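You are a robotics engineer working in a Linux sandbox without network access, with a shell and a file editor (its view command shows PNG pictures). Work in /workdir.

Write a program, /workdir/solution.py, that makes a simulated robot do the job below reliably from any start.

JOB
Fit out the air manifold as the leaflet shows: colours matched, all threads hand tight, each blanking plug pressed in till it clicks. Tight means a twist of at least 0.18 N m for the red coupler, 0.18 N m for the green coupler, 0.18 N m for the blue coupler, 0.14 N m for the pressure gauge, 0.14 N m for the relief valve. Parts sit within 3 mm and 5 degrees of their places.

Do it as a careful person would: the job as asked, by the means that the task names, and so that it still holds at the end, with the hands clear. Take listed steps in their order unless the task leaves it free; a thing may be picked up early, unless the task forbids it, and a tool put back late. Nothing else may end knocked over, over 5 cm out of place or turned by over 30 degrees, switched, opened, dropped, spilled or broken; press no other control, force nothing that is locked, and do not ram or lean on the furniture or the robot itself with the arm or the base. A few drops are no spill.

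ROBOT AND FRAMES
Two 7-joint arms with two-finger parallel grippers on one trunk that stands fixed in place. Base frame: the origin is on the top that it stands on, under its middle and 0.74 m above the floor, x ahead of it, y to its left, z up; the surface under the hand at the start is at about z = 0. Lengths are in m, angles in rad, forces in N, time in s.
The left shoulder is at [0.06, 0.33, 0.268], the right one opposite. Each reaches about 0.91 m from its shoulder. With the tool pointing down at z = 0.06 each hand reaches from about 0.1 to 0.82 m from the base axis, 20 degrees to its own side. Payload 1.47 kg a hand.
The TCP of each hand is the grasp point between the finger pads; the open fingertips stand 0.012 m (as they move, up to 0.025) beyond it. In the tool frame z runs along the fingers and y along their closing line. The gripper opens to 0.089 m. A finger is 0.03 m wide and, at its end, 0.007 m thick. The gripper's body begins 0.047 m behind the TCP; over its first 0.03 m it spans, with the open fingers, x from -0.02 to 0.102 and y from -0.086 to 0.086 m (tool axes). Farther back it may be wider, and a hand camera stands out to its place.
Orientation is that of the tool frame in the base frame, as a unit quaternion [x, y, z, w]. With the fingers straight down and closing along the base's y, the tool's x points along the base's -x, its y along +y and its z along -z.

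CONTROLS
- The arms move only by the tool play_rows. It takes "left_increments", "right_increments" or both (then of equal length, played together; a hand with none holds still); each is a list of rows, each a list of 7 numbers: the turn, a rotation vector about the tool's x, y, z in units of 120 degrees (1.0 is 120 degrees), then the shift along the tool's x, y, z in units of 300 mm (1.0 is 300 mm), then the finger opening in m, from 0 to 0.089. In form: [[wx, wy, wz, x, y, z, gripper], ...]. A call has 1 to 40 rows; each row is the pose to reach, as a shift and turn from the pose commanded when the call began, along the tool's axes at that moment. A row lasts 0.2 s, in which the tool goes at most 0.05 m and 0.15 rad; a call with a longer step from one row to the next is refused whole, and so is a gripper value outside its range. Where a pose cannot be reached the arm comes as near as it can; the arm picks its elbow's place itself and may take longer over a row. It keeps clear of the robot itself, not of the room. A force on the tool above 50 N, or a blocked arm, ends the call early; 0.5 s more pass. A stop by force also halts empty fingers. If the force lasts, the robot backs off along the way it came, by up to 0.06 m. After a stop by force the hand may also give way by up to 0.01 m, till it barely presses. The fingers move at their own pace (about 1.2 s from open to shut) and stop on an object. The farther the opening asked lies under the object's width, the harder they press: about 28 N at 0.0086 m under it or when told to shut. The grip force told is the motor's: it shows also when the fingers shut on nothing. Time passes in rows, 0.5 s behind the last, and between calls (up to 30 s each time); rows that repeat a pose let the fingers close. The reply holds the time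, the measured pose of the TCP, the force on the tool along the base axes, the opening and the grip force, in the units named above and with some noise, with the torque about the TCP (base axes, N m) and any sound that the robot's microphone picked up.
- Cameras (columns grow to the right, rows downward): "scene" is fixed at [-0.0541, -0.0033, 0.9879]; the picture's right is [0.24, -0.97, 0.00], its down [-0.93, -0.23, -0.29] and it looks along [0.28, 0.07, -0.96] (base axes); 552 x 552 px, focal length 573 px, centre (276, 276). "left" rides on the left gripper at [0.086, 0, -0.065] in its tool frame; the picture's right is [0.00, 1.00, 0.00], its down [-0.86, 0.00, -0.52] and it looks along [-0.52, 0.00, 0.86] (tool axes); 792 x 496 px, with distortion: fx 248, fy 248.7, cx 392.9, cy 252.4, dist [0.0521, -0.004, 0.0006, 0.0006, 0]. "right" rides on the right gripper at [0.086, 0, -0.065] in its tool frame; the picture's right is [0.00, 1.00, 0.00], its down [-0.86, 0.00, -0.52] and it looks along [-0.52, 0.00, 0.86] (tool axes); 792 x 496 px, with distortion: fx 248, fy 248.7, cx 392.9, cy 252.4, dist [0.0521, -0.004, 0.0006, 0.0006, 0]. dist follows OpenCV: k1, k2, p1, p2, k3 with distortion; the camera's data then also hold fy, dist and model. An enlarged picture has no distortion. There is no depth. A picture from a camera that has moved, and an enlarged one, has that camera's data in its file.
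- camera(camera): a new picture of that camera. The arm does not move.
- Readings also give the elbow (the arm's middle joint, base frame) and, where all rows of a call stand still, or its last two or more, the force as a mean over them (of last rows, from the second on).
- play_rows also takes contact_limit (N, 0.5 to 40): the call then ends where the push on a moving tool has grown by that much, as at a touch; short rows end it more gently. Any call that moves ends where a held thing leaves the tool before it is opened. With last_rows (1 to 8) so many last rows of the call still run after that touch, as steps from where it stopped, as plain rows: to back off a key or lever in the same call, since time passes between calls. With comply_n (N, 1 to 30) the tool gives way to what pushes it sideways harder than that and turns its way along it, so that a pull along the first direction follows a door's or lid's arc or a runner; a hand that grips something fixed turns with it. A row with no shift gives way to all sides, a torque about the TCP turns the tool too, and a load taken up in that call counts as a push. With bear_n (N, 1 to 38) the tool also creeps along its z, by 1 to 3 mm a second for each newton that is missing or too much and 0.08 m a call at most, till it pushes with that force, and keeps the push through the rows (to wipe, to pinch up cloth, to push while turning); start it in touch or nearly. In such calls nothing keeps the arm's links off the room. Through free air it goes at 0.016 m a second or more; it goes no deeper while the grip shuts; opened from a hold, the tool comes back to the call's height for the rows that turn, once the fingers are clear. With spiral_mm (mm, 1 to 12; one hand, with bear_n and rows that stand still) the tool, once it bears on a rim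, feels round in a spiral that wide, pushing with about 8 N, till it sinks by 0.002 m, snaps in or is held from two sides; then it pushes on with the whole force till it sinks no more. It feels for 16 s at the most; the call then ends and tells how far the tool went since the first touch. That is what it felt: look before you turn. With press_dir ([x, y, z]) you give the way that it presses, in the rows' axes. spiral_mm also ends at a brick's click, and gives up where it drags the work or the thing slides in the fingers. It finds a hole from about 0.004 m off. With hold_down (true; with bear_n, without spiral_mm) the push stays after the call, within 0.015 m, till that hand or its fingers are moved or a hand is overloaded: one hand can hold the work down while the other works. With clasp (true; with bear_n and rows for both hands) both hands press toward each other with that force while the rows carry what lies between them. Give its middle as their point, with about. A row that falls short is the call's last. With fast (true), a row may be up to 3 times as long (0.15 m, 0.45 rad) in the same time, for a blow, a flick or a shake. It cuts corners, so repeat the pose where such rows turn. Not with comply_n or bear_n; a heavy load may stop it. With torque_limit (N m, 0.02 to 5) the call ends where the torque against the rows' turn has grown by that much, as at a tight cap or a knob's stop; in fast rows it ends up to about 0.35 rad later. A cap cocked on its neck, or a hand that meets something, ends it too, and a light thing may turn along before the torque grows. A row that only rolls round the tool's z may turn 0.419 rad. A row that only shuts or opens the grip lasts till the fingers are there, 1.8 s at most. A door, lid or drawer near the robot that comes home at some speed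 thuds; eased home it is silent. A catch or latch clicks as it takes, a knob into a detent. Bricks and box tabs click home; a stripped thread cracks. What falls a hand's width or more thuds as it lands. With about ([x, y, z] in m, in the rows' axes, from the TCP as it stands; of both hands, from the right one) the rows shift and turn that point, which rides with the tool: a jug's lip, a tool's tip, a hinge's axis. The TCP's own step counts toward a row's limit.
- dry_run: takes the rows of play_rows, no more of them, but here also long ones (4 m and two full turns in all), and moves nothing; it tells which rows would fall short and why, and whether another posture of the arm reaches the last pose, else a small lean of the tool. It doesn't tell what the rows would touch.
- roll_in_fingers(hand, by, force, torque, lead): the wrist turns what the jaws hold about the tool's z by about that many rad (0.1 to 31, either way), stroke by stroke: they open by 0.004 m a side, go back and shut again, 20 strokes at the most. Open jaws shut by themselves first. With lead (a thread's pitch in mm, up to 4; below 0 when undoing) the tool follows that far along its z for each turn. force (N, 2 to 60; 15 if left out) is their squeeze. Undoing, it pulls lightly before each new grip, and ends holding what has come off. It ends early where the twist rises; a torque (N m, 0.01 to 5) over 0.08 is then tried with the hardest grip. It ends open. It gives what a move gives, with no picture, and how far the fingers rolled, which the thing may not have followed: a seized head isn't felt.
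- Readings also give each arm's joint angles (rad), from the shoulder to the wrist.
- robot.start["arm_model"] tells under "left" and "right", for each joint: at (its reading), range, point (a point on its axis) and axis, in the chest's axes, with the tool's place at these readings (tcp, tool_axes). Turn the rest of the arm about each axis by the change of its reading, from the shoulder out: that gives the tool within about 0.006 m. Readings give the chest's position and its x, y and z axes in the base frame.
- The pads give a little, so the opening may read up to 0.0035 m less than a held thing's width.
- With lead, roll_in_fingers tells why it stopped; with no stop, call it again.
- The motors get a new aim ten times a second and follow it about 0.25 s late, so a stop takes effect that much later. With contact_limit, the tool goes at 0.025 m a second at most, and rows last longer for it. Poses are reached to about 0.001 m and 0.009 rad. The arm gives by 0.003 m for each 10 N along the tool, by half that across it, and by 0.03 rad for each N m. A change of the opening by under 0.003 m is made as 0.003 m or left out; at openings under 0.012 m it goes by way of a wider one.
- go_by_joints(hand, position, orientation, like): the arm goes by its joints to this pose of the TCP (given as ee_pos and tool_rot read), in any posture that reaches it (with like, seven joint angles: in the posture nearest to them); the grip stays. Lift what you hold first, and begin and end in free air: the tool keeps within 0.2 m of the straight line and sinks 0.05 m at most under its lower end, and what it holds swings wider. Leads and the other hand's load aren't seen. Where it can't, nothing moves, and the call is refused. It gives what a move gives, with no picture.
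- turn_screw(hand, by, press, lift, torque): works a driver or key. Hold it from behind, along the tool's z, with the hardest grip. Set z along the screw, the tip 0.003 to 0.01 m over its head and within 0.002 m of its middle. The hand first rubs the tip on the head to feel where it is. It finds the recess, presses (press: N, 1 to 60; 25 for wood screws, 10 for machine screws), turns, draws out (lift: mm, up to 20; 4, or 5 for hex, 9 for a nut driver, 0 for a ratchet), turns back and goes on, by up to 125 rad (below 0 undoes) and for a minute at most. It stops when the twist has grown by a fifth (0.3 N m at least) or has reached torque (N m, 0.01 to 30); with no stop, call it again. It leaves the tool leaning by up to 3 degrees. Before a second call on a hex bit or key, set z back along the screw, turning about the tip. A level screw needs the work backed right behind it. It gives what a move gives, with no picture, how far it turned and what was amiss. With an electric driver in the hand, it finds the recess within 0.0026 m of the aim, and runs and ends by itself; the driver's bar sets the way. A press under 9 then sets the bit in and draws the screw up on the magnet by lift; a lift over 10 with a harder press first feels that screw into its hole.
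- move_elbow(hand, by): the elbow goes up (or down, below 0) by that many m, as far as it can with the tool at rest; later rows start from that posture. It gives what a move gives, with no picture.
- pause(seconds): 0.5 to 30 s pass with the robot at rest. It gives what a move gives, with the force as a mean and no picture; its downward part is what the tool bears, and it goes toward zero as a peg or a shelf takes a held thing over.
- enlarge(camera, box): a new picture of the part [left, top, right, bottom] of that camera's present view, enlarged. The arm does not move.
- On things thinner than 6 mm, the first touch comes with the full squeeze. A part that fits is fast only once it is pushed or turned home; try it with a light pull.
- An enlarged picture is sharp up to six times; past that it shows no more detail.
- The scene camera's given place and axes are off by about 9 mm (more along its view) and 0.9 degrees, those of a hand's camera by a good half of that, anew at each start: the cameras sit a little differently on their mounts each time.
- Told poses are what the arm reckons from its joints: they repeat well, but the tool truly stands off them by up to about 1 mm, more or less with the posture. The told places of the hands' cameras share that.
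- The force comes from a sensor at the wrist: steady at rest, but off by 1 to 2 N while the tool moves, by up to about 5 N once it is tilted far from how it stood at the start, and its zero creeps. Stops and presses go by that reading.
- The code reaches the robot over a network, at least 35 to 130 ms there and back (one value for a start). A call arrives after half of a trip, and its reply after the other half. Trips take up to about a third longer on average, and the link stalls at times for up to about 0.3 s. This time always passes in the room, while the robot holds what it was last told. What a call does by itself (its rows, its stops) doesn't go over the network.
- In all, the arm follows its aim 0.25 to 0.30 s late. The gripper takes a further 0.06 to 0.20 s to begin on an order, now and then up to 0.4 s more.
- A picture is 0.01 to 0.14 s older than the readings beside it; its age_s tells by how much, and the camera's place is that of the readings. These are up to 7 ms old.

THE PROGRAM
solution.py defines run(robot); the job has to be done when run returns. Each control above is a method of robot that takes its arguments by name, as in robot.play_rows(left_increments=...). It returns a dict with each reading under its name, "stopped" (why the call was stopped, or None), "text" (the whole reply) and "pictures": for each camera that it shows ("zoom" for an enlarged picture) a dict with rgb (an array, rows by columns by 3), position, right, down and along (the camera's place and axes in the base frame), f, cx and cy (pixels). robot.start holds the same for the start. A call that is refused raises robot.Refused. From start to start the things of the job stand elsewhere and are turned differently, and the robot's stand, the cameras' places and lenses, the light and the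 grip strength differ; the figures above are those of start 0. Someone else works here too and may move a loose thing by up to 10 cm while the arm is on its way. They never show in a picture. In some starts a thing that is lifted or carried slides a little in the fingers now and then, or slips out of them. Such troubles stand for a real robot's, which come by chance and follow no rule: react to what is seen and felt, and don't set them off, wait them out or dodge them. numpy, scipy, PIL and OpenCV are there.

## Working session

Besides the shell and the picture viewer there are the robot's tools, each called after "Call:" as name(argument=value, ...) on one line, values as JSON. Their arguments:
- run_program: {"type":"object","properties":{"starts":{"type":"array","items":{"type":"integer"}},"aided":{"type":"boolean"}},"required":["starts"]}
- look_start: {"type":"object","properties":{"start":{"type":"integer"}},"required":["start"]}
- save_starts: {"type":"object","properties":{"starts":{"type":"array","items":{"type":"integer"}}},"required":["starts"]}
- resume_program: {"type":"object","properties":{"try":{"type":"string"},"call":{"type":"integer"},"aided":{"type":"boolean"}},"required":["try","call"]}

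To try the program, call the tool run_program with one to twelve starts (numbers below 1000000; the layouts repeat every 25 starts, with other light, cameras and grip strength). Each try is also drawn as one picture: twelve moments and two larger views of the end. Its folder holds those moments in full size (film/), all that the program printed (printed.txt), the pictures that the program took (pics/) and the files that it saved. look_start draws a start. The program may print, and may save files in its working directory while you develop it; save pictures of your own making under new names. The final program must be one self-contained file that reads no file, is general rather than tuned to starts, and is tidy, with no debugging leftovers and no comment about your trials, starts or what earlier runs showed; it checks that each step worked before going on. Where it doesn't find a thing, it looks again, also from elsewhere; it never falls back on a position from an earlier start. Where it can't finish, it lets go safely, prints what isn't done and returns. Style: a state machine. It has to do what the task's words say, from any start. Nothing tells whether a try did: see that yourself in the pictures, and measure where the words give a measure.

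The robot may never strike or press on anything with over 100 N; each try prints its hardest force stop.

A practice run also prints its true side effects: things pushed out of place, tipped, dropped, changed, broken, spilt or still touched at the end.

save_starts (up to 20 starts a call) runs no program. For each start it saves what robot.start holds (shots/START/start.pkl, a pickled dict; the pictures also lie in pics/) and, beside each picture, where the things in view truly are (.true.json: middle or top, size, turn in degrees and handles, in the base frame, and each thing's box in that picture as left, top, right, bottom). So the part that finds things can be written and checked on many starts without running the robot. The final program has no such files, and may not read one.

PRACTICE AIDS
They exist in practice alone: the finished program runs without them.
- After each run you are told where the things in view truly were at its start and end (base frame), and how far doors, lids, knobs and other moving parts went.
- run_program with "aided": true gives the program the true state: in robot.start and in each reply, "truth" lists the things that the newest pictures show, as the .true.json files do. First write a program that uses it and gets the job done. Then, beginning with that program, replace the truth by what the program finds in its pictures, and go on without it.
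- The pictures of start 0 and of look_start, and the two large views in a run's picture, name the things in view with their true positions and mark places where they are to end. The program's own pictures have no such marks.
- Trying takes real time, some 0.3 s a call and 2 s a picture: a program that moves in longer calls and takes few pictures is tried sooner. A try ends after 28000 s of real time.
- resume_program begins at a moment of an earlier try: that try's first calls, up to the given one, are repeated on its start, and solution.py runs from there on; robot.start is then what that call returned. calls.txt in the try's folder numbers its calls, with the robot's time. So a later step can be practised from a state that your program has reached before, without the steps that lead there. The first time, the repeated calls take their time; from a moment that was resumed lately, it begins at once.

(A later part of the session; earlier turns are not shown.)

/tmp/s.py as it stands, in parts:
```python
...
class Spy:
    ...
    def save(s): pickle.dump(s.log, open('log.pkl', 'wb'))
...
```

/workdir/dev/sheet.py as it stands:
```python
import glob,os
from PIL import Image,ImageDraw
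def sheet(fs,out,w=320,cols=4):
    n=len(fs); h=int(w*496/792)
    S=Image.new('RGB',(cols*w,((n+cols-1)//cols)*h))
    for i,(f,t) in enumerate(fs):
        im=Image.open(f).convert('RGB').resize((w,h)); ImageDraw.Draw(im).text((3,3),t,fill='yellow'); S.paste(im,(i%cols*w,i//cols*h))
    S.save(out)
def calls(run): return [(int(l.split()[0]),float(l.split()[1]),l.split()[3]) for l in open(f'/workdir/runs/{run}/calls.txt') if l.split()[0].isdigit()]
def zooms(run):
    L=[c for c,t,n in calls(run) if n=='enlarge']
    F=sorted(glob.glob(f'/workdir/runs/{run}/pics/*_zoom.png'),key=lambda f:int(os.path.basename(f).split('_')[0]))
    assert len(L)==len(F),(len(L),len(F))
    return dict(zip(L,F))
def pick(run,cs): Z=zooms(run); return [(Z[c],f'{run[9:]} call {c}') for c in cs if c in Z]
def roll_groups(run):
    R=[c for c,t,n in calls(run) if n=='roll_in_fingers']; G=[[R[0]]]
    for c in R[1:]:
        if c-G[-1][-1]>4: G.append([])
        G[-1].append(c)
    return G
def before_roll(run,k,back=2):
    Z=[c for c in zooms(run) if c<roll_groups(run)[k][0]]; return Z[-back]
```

Call:
run_program(starts=[224,203,221,218,209,219,214,206,201,220,207,202])

```text
start 224: the program ran to its end; ended at 1371 s after 500 calls; force stops 0; side effects: none; picture: runs/041_start224/film.png
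truly, at the start (base frame, m): sealing ring middle [0.105, 0.194, 0.015], turned -91.0 degrees; sealing ring middle [0.104, 0.114, 0.015], turned -91.0 degrees; sealing ring middle [0.285, -0.325, 0.015], turned -110.0 degrees; red coupler middle [0.17, 0.113, 0.028], turned -91.0 degrees; red blanking plug middle [0.236, 0.112, 0.027], turned -91.0 degrees; green coupler middle [0.347, -0.348, 0.028], turned -110.0 degrees; green blanking plug middle [0.409, -0.371, 0.027], turned -110.0 degrees; blue coupler middle [0.319, -0.423, 0.028], turned -110.0 degrees; blue blanking plug middle [0.381, -0.446, 0.027], turned -110.0 degrees; pressure gauge middle [0.216, 0.195, 0.024], turned -91.0 degrees; relief valve middle [0.257, -0.4, 0.029], turned -110.0 degrees; leaflet middle [0.575, -0.151, 0.133], turned -91.0 degrees; can of leak finder middle [0.605, 0.32, 0.103], turned -90.0 degrees; parts board middle [0.333, -0.386, 0.011], turned -110.0 degrees
truly, at the end (base frame, m): sealing ring middle [0.195, -0.118, 0.048], turned 81.0 degrees; sealing ring middle [0.196, -0.18, 0.048], turned -103.0 degrees; red coupler middle [0.195, -0.118, 0.073], turned -98.0 degrees; red blanking plug middle [0.195, -0.118, 0.101], turned -114.0 degrees; green coupler middle [0.195, -0.18, 0.073], turned 169.0 degrees; green blanking plug middle [0.195, -0.18, 0.101], turned -26.0 degrees; blue coupler middle [0.195, -0.242, 0.073], turned -10.0 degrees; blue blanking plug middle [0.195, -0.242, 0.101], turned -14.0 degrees; pressure gauge middle [0.195, -0.045, 0.065], turned -87.0 degrees; relief valve middle [0.195, -0.305, 0.07], turned -143.0 degrees; parts board middle [0.17, 0.153, 0.011], turned -91.0 degrees; can of leak finder middle [0.605, 0.32, 0.103],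 turned -90.0 degrees; parts board middle [0.332, -0.384, 0.011], turned -110.0 degrees

start 203: the program ran to its end; ended at 1258 s after 496 calls; force stops 0; side effects: none; picture: runs/041_start203/film.png
truly, at the start (base frame, m): sealing ring middle [0.26, 0.322, 0.015], turned -60.0 degrees; sealing ring middle [0.3, 0.253, 0.015], turned -60.0 degrees; sealing ring middle [0.179, -0.162, 0.015], turned -83.0 degrees; red coupler middle [0.357, 0.286, 0.028], turned -60.0 degrees; red blanking plug middle [0.414, 0.319, 0.027], turned -60.0 degrees; green coupler middle [0.245, -0.154, 0.028], turned -83.0 degrees; green blanking plug middle [0.31, -0.146, 0.026], turned -83.0 degrees; blue coupler middle [0.254, -0.233, 0.028], turned -83.0 degrees; blue blanking plug middle [0.319, -0.226, 0.026], turned -83.0 degrees; pressure gauge middle [0.355, 0.379, 0.024], turned -60.0 degrees; relief valve middle [0.188, -0.241, 0.029], turned -83.0 degrees; parts board middle [0.249, -0.194, 0.011], turned -83.0 degrees; leaflet middle [0.585, 0.041, 0.133], turned -91.0 degrees; parts board middle [0.337, 0.321, 0.011], turned -60.0 degrees
truly, at the end (base frame, m): sealing ring middle [0.195, 0.082, 0.048], turned -108.0 degrees; sealing ring middle [0.196, 0.02, 0.048], turned -131.0 degrees; sealing ring middle [0.196, -0.042, 0.048], turned -60.0 degrees; red coupler middle [0.195, 0.082, 0.073], turned -77.0 degrees; red blanking plug middle [0.195, 0.082, 0.101], turned -144.0 degrees; green coupler middle [0.195, 0.02, 0.073], turned -79.0 degrees; green blanking plug middle [0.195, 0.02, 0.101], turned -34.0 degrees; blue coupler middle [0.195, -0.042, 0.073], turned -44.0 degrees; blue blanking plug middle [0.195, -0.042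, 0.101], turned -62.0 degrees; pressure gauge middle [0.195, 0.155, 0.065], turned -129.0 degrees; relief valve middle [0.195, -0.105, 0.07], turned -56.0 degrees; parts board middle [0.337, 0.32, 0.011], turned -60.0 degrees; parts board middle [0.249, -0.194, 0.011], turned -83.0 degrees; leaflet middle [0.585, 0.041, 0.133], turned -91.0 degrees; can of leak finder middle [0.605, 0.52, 0.103], turned -90.0 degrees
coupler on the red port: the left hand was stopped: stopped in row 8 (left hand): the held thing left the tool; the commanded pose is now the measured one

start 221: the program ran to its end; ended at 1302 s after 541 calls; force stops 0; side effects: none; picture: runs/041_start221/film.png
truly, at the start (base frame, m): sealing ring middle [0.278, 0.602, 0.015], turned -123.0 degrees; sealing ring middle [0.235, 0.535, 0.015], turned -123.0 degrees; sealing ring middle [0.144, -0.003, 0.015], turned -115.0 degrees; red coupler middle [0.29, 0.499, 0.028], turned -123.0 degrees; red blanking plug middle [0.346, 0.463, 0.027], turned -123.0 degrees; green coupler middle [0.205, -0.03, 0.028], turned -115.0 degrees; green blanking plug middle [0.265, -0.058, 0.027], turned -115.0 degrees; blue coupler middle [0.171, -0.103, 0.028], turned -115.0 degrees; blue blanking plug middle [0.231, -0.131, 0.027], turned -115.0 degrees; pressure gauge middle [0.372, 0.544, 0.024], turned -123.0 degrees; relief valve middle [0.111, -0.076, 0.029], turned -115.0 degrees; parts board middle [0.312, 0.533, 0.011], turned -123.0 degrees; leaflet middle [0.564, 0.107, 0.133], turned -96.0 degrees; parts board middle [0.188, -0.067, 0.011], turned -115.0 degrees; can of leak finder middle [0.605, 0.72, 0.103], turned -90.0 degrees
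truly, at the end (base frame, m): sealing ring middle [0.195, 0.282, 0.048], turned 153.0 degrees; sealing ring middle [0.195, 0.219, 0.048], turned 141.0 degrees; sealing ring middle [0.195, 0.158, 0.048], turned -163.0 degrees; red coupler middle [0.195, 0.282, 0.073], turned 158.0 degrees; red blanking plug middle [0.195, 0.282, 0.101], turned -87.0 degrees; green coupler middle [0.195, 0.22, 0.073], turned -88.0 degrees; green blanking plug middle [0.195, 0.22, 0.101], turned -115.0 degrees; blue coupler middle [0.195, 0.158, 0.073], turned -95.0 degrees; blue blanking plug middle [0.195, 0.158, 0.101], turned -101.0 degrees; pressure gauge middle [0.195, 0.355, 0.065], turned 77.0 degrees; relief valve middle [0.195, 0.095, 0.07], turned -50.0 degrees; bottle of descaler middle [0.585, -0.55, 0.1], turned -90.0 degrees; leaflet middle [0.564, 0.107, 0.133], turned -96.0 degrees; parts board middle [0.188, -0.067, 0.011], turned -115.0 degrees

start 218: the program ran to its end; ended at 1075 s after 428 calls; force stops 0; side effects: none; picture: runs/041_start218/film.png
truly, at the start (base frame, m): sealing ring middle [0.303, 0.383, 0.015], turned -127.0 degrees; sealing ring middle [0.255, 0.319, 0.015], turned -127.0 degrees; sealing ring middle [0.243, -0.205, 0.015], turned -102.0 degrees; red coupler middle [0.308, 0.279, 0.028], turned -127.0 degrees; red blanking plug middle [0.361, 0.24, 0.027], turned -127.0 degrees; green coupler middle [0.307, -0.219, 0.028], turned -102.0 degrees; green blanking plug middle [0.372, -0.232, 0.027], turned -102.0 degrees; blue coupler middle [0.291, -0.297, 0.028], turned -102.0 degrees; blue blanking plug middle [0.356, -0.311, 0.027], turned -102.0 degrees; pressure gauge middle [0.393, 0.318, 0.024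], turned -127.0 degrees; relief valve middle [0.227, -0.284, 0.029], turned -102.0 degrees; parts board middle [0.299, -0.258, 0.011], turned -102.0 degrees; leaflet middle [0.583, 0.012, 0.133], turned -91.0 degrees
truly, at the end (base frame, m): sealing ring middle [0.195, 0.081, 0.048], turned 137.0 degrees; sealing ring middle [0.195, 0.02, 0.048], turned 162.0 degrees; sealing ring middle [0.195, -0.043, 0.048], turned -126.0 degrees; red coupler middle [0.195, 0.082, 0.073], turned 170.0 degrees; red blanking plug middle [0.195, 0.082, 0.101], turned 173.0 degrees; green coupler middle [0.195, 0.02, 0.073], turned -99.0 degrees; green blanking plug middle [0.195, 0.02, 0.101], turned -78.0 degrees; blue coupler middle [0.195, -0.042, 0.073], turned -60.0 degrees; blue blanking plug middle [0.195, -0.042, 0.101], turned -54.0 degrees; pressure gauge middle [0.195, 0.155, 0.065], turned 176.0 degrees; relief valve middle [0.195, -0.105, 0.07], turned -64.0 degrees; parts board middle [0.332, 0.311, 0.011], turned -127.0 degrees; parts board middle [0.299, -0.258, 0.011], turned -102.0 degrees; leaflet middle [0.583, 0.012, 0.133], turned -91.0 degrees; can of leak finder middle [0.605, 0.52, 0.103], turned -90.0 degrees

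start 209: the program ran to its end; ended at 1183 s after 481 calls; force stops 0; side effects: none; picture: runs/041_start209/film.png
truly, at the start (base frame, m): sealing ring middle [0.213, 0.465, 0.015], turned -114.0 degrees; sealing ring middle [0.181, 0.391, 0.015], turned -114.0 degrees; sealing ring middle [0.129, -0.075, 0.015], turned -104.0 degrees; red coupler middle [0.241, 0.365, 0.028], turned -114.0 degrees; red blanking plug middle [0.302, 0.339, 0.027], turned -114.0 degrees; green coupler middle [0.193, -0.091, 0.028], turned -104.0 degrees; green blanking plug middle [0.257, -0.107, 0.027], turned -104.0 degrees; blue coupler middle [0.174, -0.168, 0.028], turned -104.0 degrees; blue blanking plug middle [0.238, -0.185, 0.027], turned -104.0 degrees; pressure gauge middle [0.315, 0.422, 0.024], turned -114.0 degrees; relief valve middle [0.11, -0.152, 0.029], turned -104.0 degrees; leaflet middle [0.56, 0.107, 0.133], turned -93.0 degrees; parts board middle [0.184, -0.13, 0.011], turned -104.0 degrees
truly, at the end (base frame, m): sealing ring middle [0.195, 0.182, 0.048], turned 136.0 degrees; sealing ring middle [0.195, 0.12, 0.048], turned 150.0 degrees; sealing ring middle [0.194, 0.058, 0.048], turned -82.0 degrees; red coupler middle [0.195, 0.182, 0.073], turned -172.0 degrees; red blanking plug middle [0.195, 0.182, 0.101], turned -66.0 degrees; green coupler middle [0.195, 0.12, 0.073], turned -83.0 degrees; green blanking plug middle [0.195, 0.12, 0.101], turned -81.0 degrees; blue coupler middle [0.195, 0.058, 0.073], turned -90.0 degrees; blue blanking plug middle [0.195, 0.058, 0.101], turned -93.0 degrees; pressure gauge middle [0.195, 0.255, 0.065], turned 154.0 degrees; relief valve middle [0.195, -0.005, 0.07], turned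 -101.0 degrees; parts board middle [0.257, 0.402, 0.011], turned -113.0 degrees; parts board middle [0.183, -0.129, 0.011], turned -104.0 degrees; leaflet middle [0.56, 0.107, 0.133], turned -93.0 degrees

start 219: the program ran to its end; ended at 1640 s after 649 calls; force stops 0; side effects: none; picture: runs/041_start219/film.png
truly, at the start (base frame, m): sealing ring middle [0.172, 0.636, 0.015], turned -123.0 degrees; sealing ring middle [0.128, 0.569, 0.015], turned -123.0 degrees; sealing ring middle [0.112, -0.041, 0.015], turned -69.0 degrees; red coupler middle [0.184, 0.533, 0.028], turned -123.0 degrees; red blanking plug middle [0.239, 0.497, 0.027], turned -123.0 degrees; green coupler middle [0.174, -0.017, 0.028], turned -69.0 degrees; green blanking plug middle [0.235, 0.006, 0.027], turned -69.0 degrees; blue coupler middle [0.203, -0.092, 0.028], turned -69.0 degrees; blue blanking plug middle [0.264, -0.068, 0.027], turned -69.0 degrees; pressure gauge middle [0.266, 0.578, 0.024], turned -123.0 degrees; relief valve middle [0.141, -0.116, 0.029], turned -69.0 degrees; leaflet middle [0.498, 0.146, 0.133], turned -69.0 degrees; parts board middle [0.206, 0.567, 0.011], turned -123.0 degrees; parts board middle [0.188, -0.055, 0.011], turned -69.0 degrees
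truly, at the end (base frame, m): sealing ring middle [0.195, 0.219, 0.048], turned -100.0 degrees; red coupler middle [0.195, 0.282, 0.073], turned 136.0 degrees; red blanking plug middle [0.195, 0.282, 0.101], turned -159.0 degrees; green coupler middle [0.195, 0.22, 0.073], turned -61.0 degrees; green blanking plug middle [0.195, 0.22, 0.101], turned -64.0 degrees; blue coupler middle [0.195, 0.158, 0.073], turned -55.0 degrees; blue blanking plug middle [0.195, 0.158, 0.101], turned -57.0 degrees; pressure gauge middle [0.195, 0.355, 0.065], turned 108.0 degrees; relief valve middle [0.195, 0.095, 0.07], turned -66.0 degrees; parts board middle [0.188, -0.055, 0.011], turned -69.0 degrees; leaflet middle [0.498, 0.146, 0.133], turned -69.0 degrees
sealing ring on the red port: the left arm was stopped on its way: stopped (left hand): the held thing left the tool; the commanded pose is now the measured one
coupler on the green port: the left hand was stopped: stopped in row 6 (left hand): the held thing left the tool; the commanded pose is now the measured one

start 214: the program ran to its end; ended at 1300 s after 480 calls; force stops 0; side effects: none; picture: runs/041_start214/film.png
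truly, at the start (base frame, m): sealing ring middle [0.078, 0.179, 0.015], turned -90.0 degrees; sealing ring middle [0.077, 0.099, 0.015], turned -90.0 degrees; sealing ring middle [0.21, -0.445, 0.015], turned -52.0 degrees; red coupler middle [0.143, 0.098, 0.028], turned -90.0 degrees; red blanking plug middle [0.209, 0.098, 0.027], turned -90.0 degrees; green coupler middle [0.262, -0.404, 0.028], turned -52.0 degrees; green blanking plug middle [0.314, -0.363, 0.027], turned -52.0 degrees; blue coupler middle [0.312, -0.467, 0.028], turned -52.0 degrees; blue blanking plug middle [0.363, -0.426, 0.027], turned -52.0 degrees; pressure gauge middle [0.189, 0.18, 0.024], turned -90.0 degrees; relief valve middle [0.26, -0.507, 0.029], turned -52.0 degrees; leaflet middle [0.534, -0.263, 0.133], turned -92.0 degrees
truly, at the end (base frame, m): sealing ring middle [0.195, -0.118, 0.048], turned -101.0 degrees; sealing ring middle [0.195, -0.18, 0.048], turned -115.0 degrees; sealing ring middle [0.195, -0.242, 0.048], turned 87.0 degrees; red coupler middle [0.195, -0.118, 0.073], turned -87.0 degrees; red blanking plug middle [0.195, -0.118, 0.101], turned -102.0 degrees; green coupler middle [0.195, -0.18, 0.073], turned 27.0 degrees; green blanking plug middle [0.195, -0.18, 0.101], turned 9.0 degrees; blue coupler middle [0.195, -0.242, 0.073], turned 36.0 degrees; blue blanking plug middle [0.195, -0.242, 0.101], turned 44.0 degrees; pressure gauge middle [0.195, -0.045, 0.065], turned -73.0 degrees; relief valve middle [0.195, -0.305, 0.07], turned -70.0 degrees; parts board middle [0.143, 0.138, 0.011], turned -90.0 degrees; can of leak finder middle [0.605, 0.32, 0.103], turned -90.0 degrees; leaflet middle [0.534, -0.263, 0.133], turned -92.0 degrees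; parts board middle [0.287, -0.435, 0.011], turned -51.0 degrees

start 206: the program ran to its end; ended at 1174 s after 472 calls; force stops 0; side effects: none; picture: runs/041_start206/film.png
truly, at the start (base frame, m): sealing ring middle [0.173, 0.308, 0.015], turned -100.0 degrees; sealing ring middle [0.16, 0.229, 0.015], turned -100.0 degrees; sealing ring middle [0.27, -0.287, 0.015], turned -100.0 degrees; red coupler middle [0.225, 0.218, 0.028], turned -100.0 degrees; red blanking plug middle [0.29, 0.206, 0.027], turned -100.0 degrees; green coupler middle [0.335, -0.299, 0.028], turned -100.0 degrees; green blanking plug middle [0.4, -0.311, 0.027], turned -100.0 degrees; blue coupler middle [0.321, -0.378, 0.028], turned -100.0 degrees; blue blanking plug middle [0.386, -0.39, 0.027], turned -100.0 degrees; pressure gauge middle [0.283, 0.291, 0.024], turned -100.0 degrees; relief valve middle [0.256, -0.366, 0.029], turned -100.0 degrees; leaflet middle [0.57, -0.128, 0.133], turned -89.0 degrees; parts board middle [0.328, -0.339, 0.011], turned -100.0 degrees; parts board middle [0.232, 0.257, 0.011], turned -100.0 degrees
truly, at the end (base frame, m): sealing ring middle [0.195, -0.018, 0.048], turned -1.0 degrees; sealing ring middle [0.195, -0.081, 0.048], turned -147.0 degrees; sealing ring middle [0.195, -0.142, 0.048], turned -136.0 degrees; red coupler middle [0.195, -0.018, 0.073], turned -122.0 degrees; red blanking plug middle [0.195, -0.018, 0.101], turned -159.0 degrees; green coupler middle [0.195, -0.08, 0.073], turned -58.0 degrees; green blanking plug middle [0.195, -0.08, 0.101], turned -52.0 degrees; blue coupler middle [0.195, -0.142, 0.073], turned -37.0 degrees; blue blanking plug middle [0.195, -0.142,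 0.101], turned -5.0 degrees; pressure gauge middle [0.195, 0.055, 0.065], turned -107.0 degrees; relief valve middle [0.195, -0.205, 0.07], turned -52.0 degrees; parts board middle [0.232, 0.257, 0.011], turned -100.0 degrees; parts board middle [0.328, -0.339, 0.011], turned -100.0 degrees; leaflet middle [0.57, -0.128, 0.133], turned -89.0 degrees

start 201: the program ran to its end; ended at 1121 s after 438 calls; force stops 0; side effects: none; picture: runs/041_start201/film.png
truly, at the start (base frame, m): sealing ring middle [0.118, 0.026, 0.015], turned -40.0 degrees; sealing ring middle [0.18, -0.025, 0.015], turned -40.0 degrees; sealing ring middle [0.424, -0.502, 0.015], turned -23.0 degrees; red coupler middle [0.222, 0.026, 0.028], turned -40.0 degrees; red blanking plug middle [0.264, 0.077, 0.027], turned -40.0 degrees; green coupler middle [0.449, -0.441, 0.028], turned -23.0 degrees; green blanking plug middle [0.474, -0.38, 0.027], turned -23.0 degrees; blue coupler middle [0.523, -0.472, 0.028], turned -23.0 degrees; blue blanking plug middle [0.548, -0.411, 0.027], turned -23.0 degrees; pressure gauge middle [0.187, 0.113, 0.024], turned -40.0 degrees; relief valve middle [0.497, -0.533, 0.029], turned -23.0 degrees; leaflet middle [0.555, -0.043, 0.133], turned -50.0 degrees; parts board middle [0.486, -0.456, 0.011], turned -23.0 degrees; parts board middle [0.191, 0.051, 0.011], turned -40.0 degrees
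truly, at the end (base frame, m): sealing ring middle [0.221, -0.158, 0.048], turned -135.0 degrees; sealing ring middle [0.265, -0.201, 0.048], turned -78.0 degrees; sealing ring middle [0.309, -0.245, 0.048], turned 27.0 degrees; red coupler middle [0.221, -0.158, 0.073], turned -60.0 degrees; red blanking plug middle [0.221, -0.158, 0.101], turned -87.0 degrees; green coupler middle [0.265, -0.202, 0.073], turned 30.0 degrees; green blanking plug middle [0.265, -0.202, 0.101], turned 14.0 degrees; blue coupler middle [0.309, -0.245, 0.073], turned 18.0 degrees; blue blanking plug middle [0.309, -0.245, 0.101], turned 1.0 degrees; pressure gauge middle [0.17, -0.106, 0.065], turned -72.0 degrees; relief valve middle [0.353, -0.29, 0.07], turned 5.0 degrees; can of leak finder middle [0.202, 0.442, 0.103], turned -45.0 degrees; leaflet middle [0.555, -0.043, 0.133], turned -50.0 degrees; parts board middle [0.487, -0.456, 0.011], turned -23.0 degrees

start 220: the program ran to its end; ended at 1164 s after 477 calls; force stops 0; side effects: none; picture: runs/041_start220/film.png
truly, at the start (base frame, m): sealing ring middle [0.251, 0.448, 0.015], turned -57.0 degrees; sealing ring middle [0.294, 0.381, 0.015], turned -57.0 degrees; sealing ring middle [0.076, -0.126, 0.015], turned -96.0 degrees; red coupler middle [0.35, 0.416, 0.028], turned -57.0 degrees; red blanking plug middle [0.405, 0.452, 0.027], turned -57.0 degrees; green coupler middle [0.142, -0.133, 0.028], turned -96.0 degrees; green blanking plug middle [0.207, -0.14, 0.027], turned -96.0 degrees; blue coupler middle [0.134, -0.213, 0.028], turned -96.0 degrees; blue blanking plug middle [0.199, -0.219, 0.027], turned -96.0 degrees; pressure gauge middle [0.344, 0.51, 0.024], turned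 -57.0 degrees; relief valve middle [0.068, -0.206, 0.029], turned -96.0 degrees; leaflet middle [0.529, -0.002, 0.133], turned -95.0 degrees; parts board middle [0.328, 0.45, 0.011], turned -57.0 degrees; can of leak finder middle [0.605, 0.62, 0.103], turned -90.0 degrees; parts board middle [0.138, -0.173, 0.011], turned -96.0 degrees
truly, at the end (base frame, m): sealing ring middle [0.195, 0.182, 0.048], turned -165.0 degrees; sealing ring middle [0.195, 0.12, 0.048], turned -81.0 degrees; sealing ring middle [0.195, 0.057, 0.048], turned -108.0 degrees; red coupler middle [0.195, 0.182, 0.073], turned 176.0 degrees; red blanking plug middle [0.195, 0.182, 0.101], turned -165.0 degrees; green coupler middle [0.195, 0.12, 0.073], turned -78.0 degrees; green blanking plug middle [0.195, 0.12, 0.101], turned -48.0 degrees; blue coupler middle [0.195, 0.058, 0.073], turned -92.0 degrees; blue blanking plug middle [0.195, 0.058, 0.101], turned -60.0 degrees; pressure gauge middle [0.195, 0.255, 0.065], turned 102.0 degrees; relief valve middle [0.195, -0.005, 0.07], turned 98.0 degrees; parts board middle [0.328, 0.45, 0.011], turned -57.0 degrees; parts board middle [0.138, -0.173, 0.011], turned -96.0 degrees

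start 207: the program ran to its end; ended at 1323 s after 476 calls; force stops 0; side effects: none; picture: runs/041_start207/film.png
truly, at the start (base frame, m): sealing ring middle [0.148, 0.221, 0.015], turned -115.0 degrees; sealing ring middle [0.115, 0.148, 0.015], turned -115.0 degrees; sealing ring middle [0.286, -0.418, 0.015], turned -87.0 degrees; red coupler middle [0.175, 0.121, 0.028], turned -115.0 degrees; red blanking plug middle [0.235, 0.093, 0.027], turned -115.0 degrees; green coupler middle [0.352, -0.415, 0.028], turned -87.0 degrees; green blanking plug middle [0.418, -0.411, 0.027], turned -87.0 degrees; blue coupler middle [0.356, -0.495, 0.028], turned -87.0 degrees; blue blanking plug middle [0.422, -0.491, 0.027], turned -87.0 degrees; pressure gauge middle [0.25, 0.176, 0.024], turned -115.0 degrees; relief valve middle [0.29, -0.498, 0.029], turned -87.0 degrees; parts board middle [0.354, -0.455, 0.011], turned -87.0 degrees; leaflet middle [0.562, -0.103, 0.133], turned -97.0 degrees; parts board middle [0.191, 0.157, 0.011], turned -115.0 degrees
truly, at the end (base frame, m): sealing ring middle [0.195, -0.118, 0.048], turned 19.0 degrees; sealing ring middle [0.196, -0.18, 0.048], turned -33.0 degrees; sealing ring middle [0.195, -0.242, 0.048], turned 88.0 degrees; red coupler middle [0.195, -0.118, 0.073], turned -99.0 degrees; red blanking plug middle [0.195, -0.118, 0.101], turned -138.0 degrees; green coupler middle [0.195, -0.18, 0.073], turned -3.0 degrees; green blanking plug middle [0.195, -0.18, 0.101], turned 9.0 degrees; blue coupler middle [0.195, -0.242, 0.073], turned 25.0 degrees; blue blanking plug middle [0.195, -0.242, 0.101], turned -3.0 degrees; pressure gauge middle [0.195, -0.045, 0.065], turned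 -135.0 degrees; relief valve middle [0.195, -0.305, 0.07], turned -9.0 degrees; parts board middle [0.191, 0.157, 0.011], turned -115.0 degrees; can of leak finder middle [0.605, 0.32, 0.103], turned -90.0 degrees; leaflet middle [0.562, -0.103, 0.133], turned -97.0 degrees

start 202: the program ran to its end; ended at 1233 s after 510 calls; force stops 0; side effects: none; picture: runs/041_start202/film.png
truly, at the start (base frame, m): sealing ring middle [0.118, 0.568, 0.015], turned -87.0 degrees; sealing ring middle [0.123, 0.488, 0.015], turned -87.0 degrees; sealing ring middle [0.165, -0.081, 0.015], turned -89.0 degrees; red coupler middle [0.188, 0.492, 0.028], turned -87.0 degrees; red blanking plug middle [0.254, 0.496, 0.027], turned -87.0 degrees; green coupler middle [0.231, -0.08, 0.028], turned -89.0 degrees; green blanking plug middle [0.297, -0.078, 0.027], turned -89.0 degrees; blue coupler middle [0.233, -0.16, 0.028], turned -89.0 degrees; blue blanking plug middle [0.299, -0.158, 0.027], turned -89.0 degrees; pressure gauge middle [0.228, 0.577, 0.024], turned -87.0 degrees; relief valve middle [0.167, -0.161, 0.029], turned -89.0 degrees; leaflet middle [0.47, 0.261, 0.133], turned -81.0 degrees; parts board middle [0.232, -0.12, 0.011], turned -89.0 degrees; parts board middle [0.186, 0.532, 0.011], turned -87.0 degrees
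truly, at the end (base frame, m): sealing ring middle [0.194, 0.22, 0.048], turned 177.0 degrees; sealing ring middle [0.195, 0.158, 0.048], turned -114.0 degrees; red coupler middle [0.195, 0.282, 0.073], turned -160.0 degrees; red blanking plug middle [0.195, 0.282, 0.101], turned -110.0 degrees; green coupler middle [0.195, 0.22, 0.073], turned -60.0 degrees; green blanking plug middle [0.195, 0.22, 0.101], turned -88.0 degrees; blue coupler middle [0.195, 0.158, 0.073], turned -48.0 degrees; blue blanking plug middle [0.195, 0.158, 0.101], turned -65.0 degrees; pressure gauge middle [0.195, 0.355, 0.065], turned 133.0 degrees; relief valve middle [0.195, 0.095, 0.07], turned -107.0 degrees; leaflet middle [0.47, 0.261, 0.133], turned -81.0 degrees; parts board middle [0.232, -0.12, 0.011], turned -89.0 degrees; parts board middle [0.186, 0.532, 0.011], turned -87.0 degrees
```

```bash
cd /workdir/dev && python3 - <<'E'
from sheet import *
fs=[]
for run,ks in (('041_start224',[2]),('041_start219',[0,2]),('041_start202',[0])):
    G=roll_groups(run); print(run,[(g[0],len(g)) for g in G])
    for k in ks:
        Z=[c for c in zooms(run) if c<G[k][0]]
        pair=[c for c in Z if c+1 in Z][-1]
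        fs+=pick(run,[pair])
sheet(fs,'../v/b.png',w=300,cols=4)
a=Image.open('../v/b.png'); f=Image.open('../runs/041_start219/film.png'); f=f.crop((0,600,f.width,f.height))
S=Image.new('RGB',(1280,a.height+f.height)); S.paste(a,(0,0)); S.paste(f,(0,a.height)); S.save('../v/b.png')
E
cd ..; cat runs/041_start*/printed.txt | grep -c 'not done'; md5sum solution.py runs/041_start219/solution.py
```

```text
041_start224 [(182, 9), (229, 12), (276, 10), (323, 8), (367, 21)]
041_start219 [(297, 14), (377, 9), (426, 9), (472, 14), (528, 12)]
041_start202 [(200, 14), (262, 10), (304, 9), (349, 14), (403, 8)]
0
e3f58a34619139b259f9975823f30305  solution.py
e3f58a34619139b259f9975823f30305  runs/041_start219/solution.py
```

View /workdir/v/b.png

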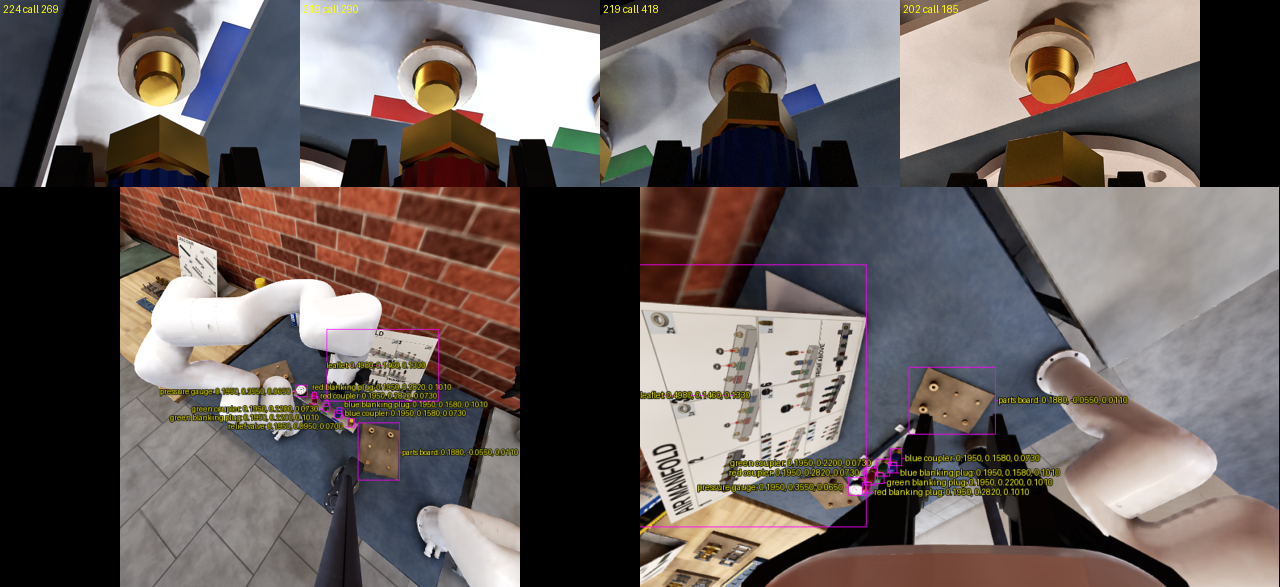

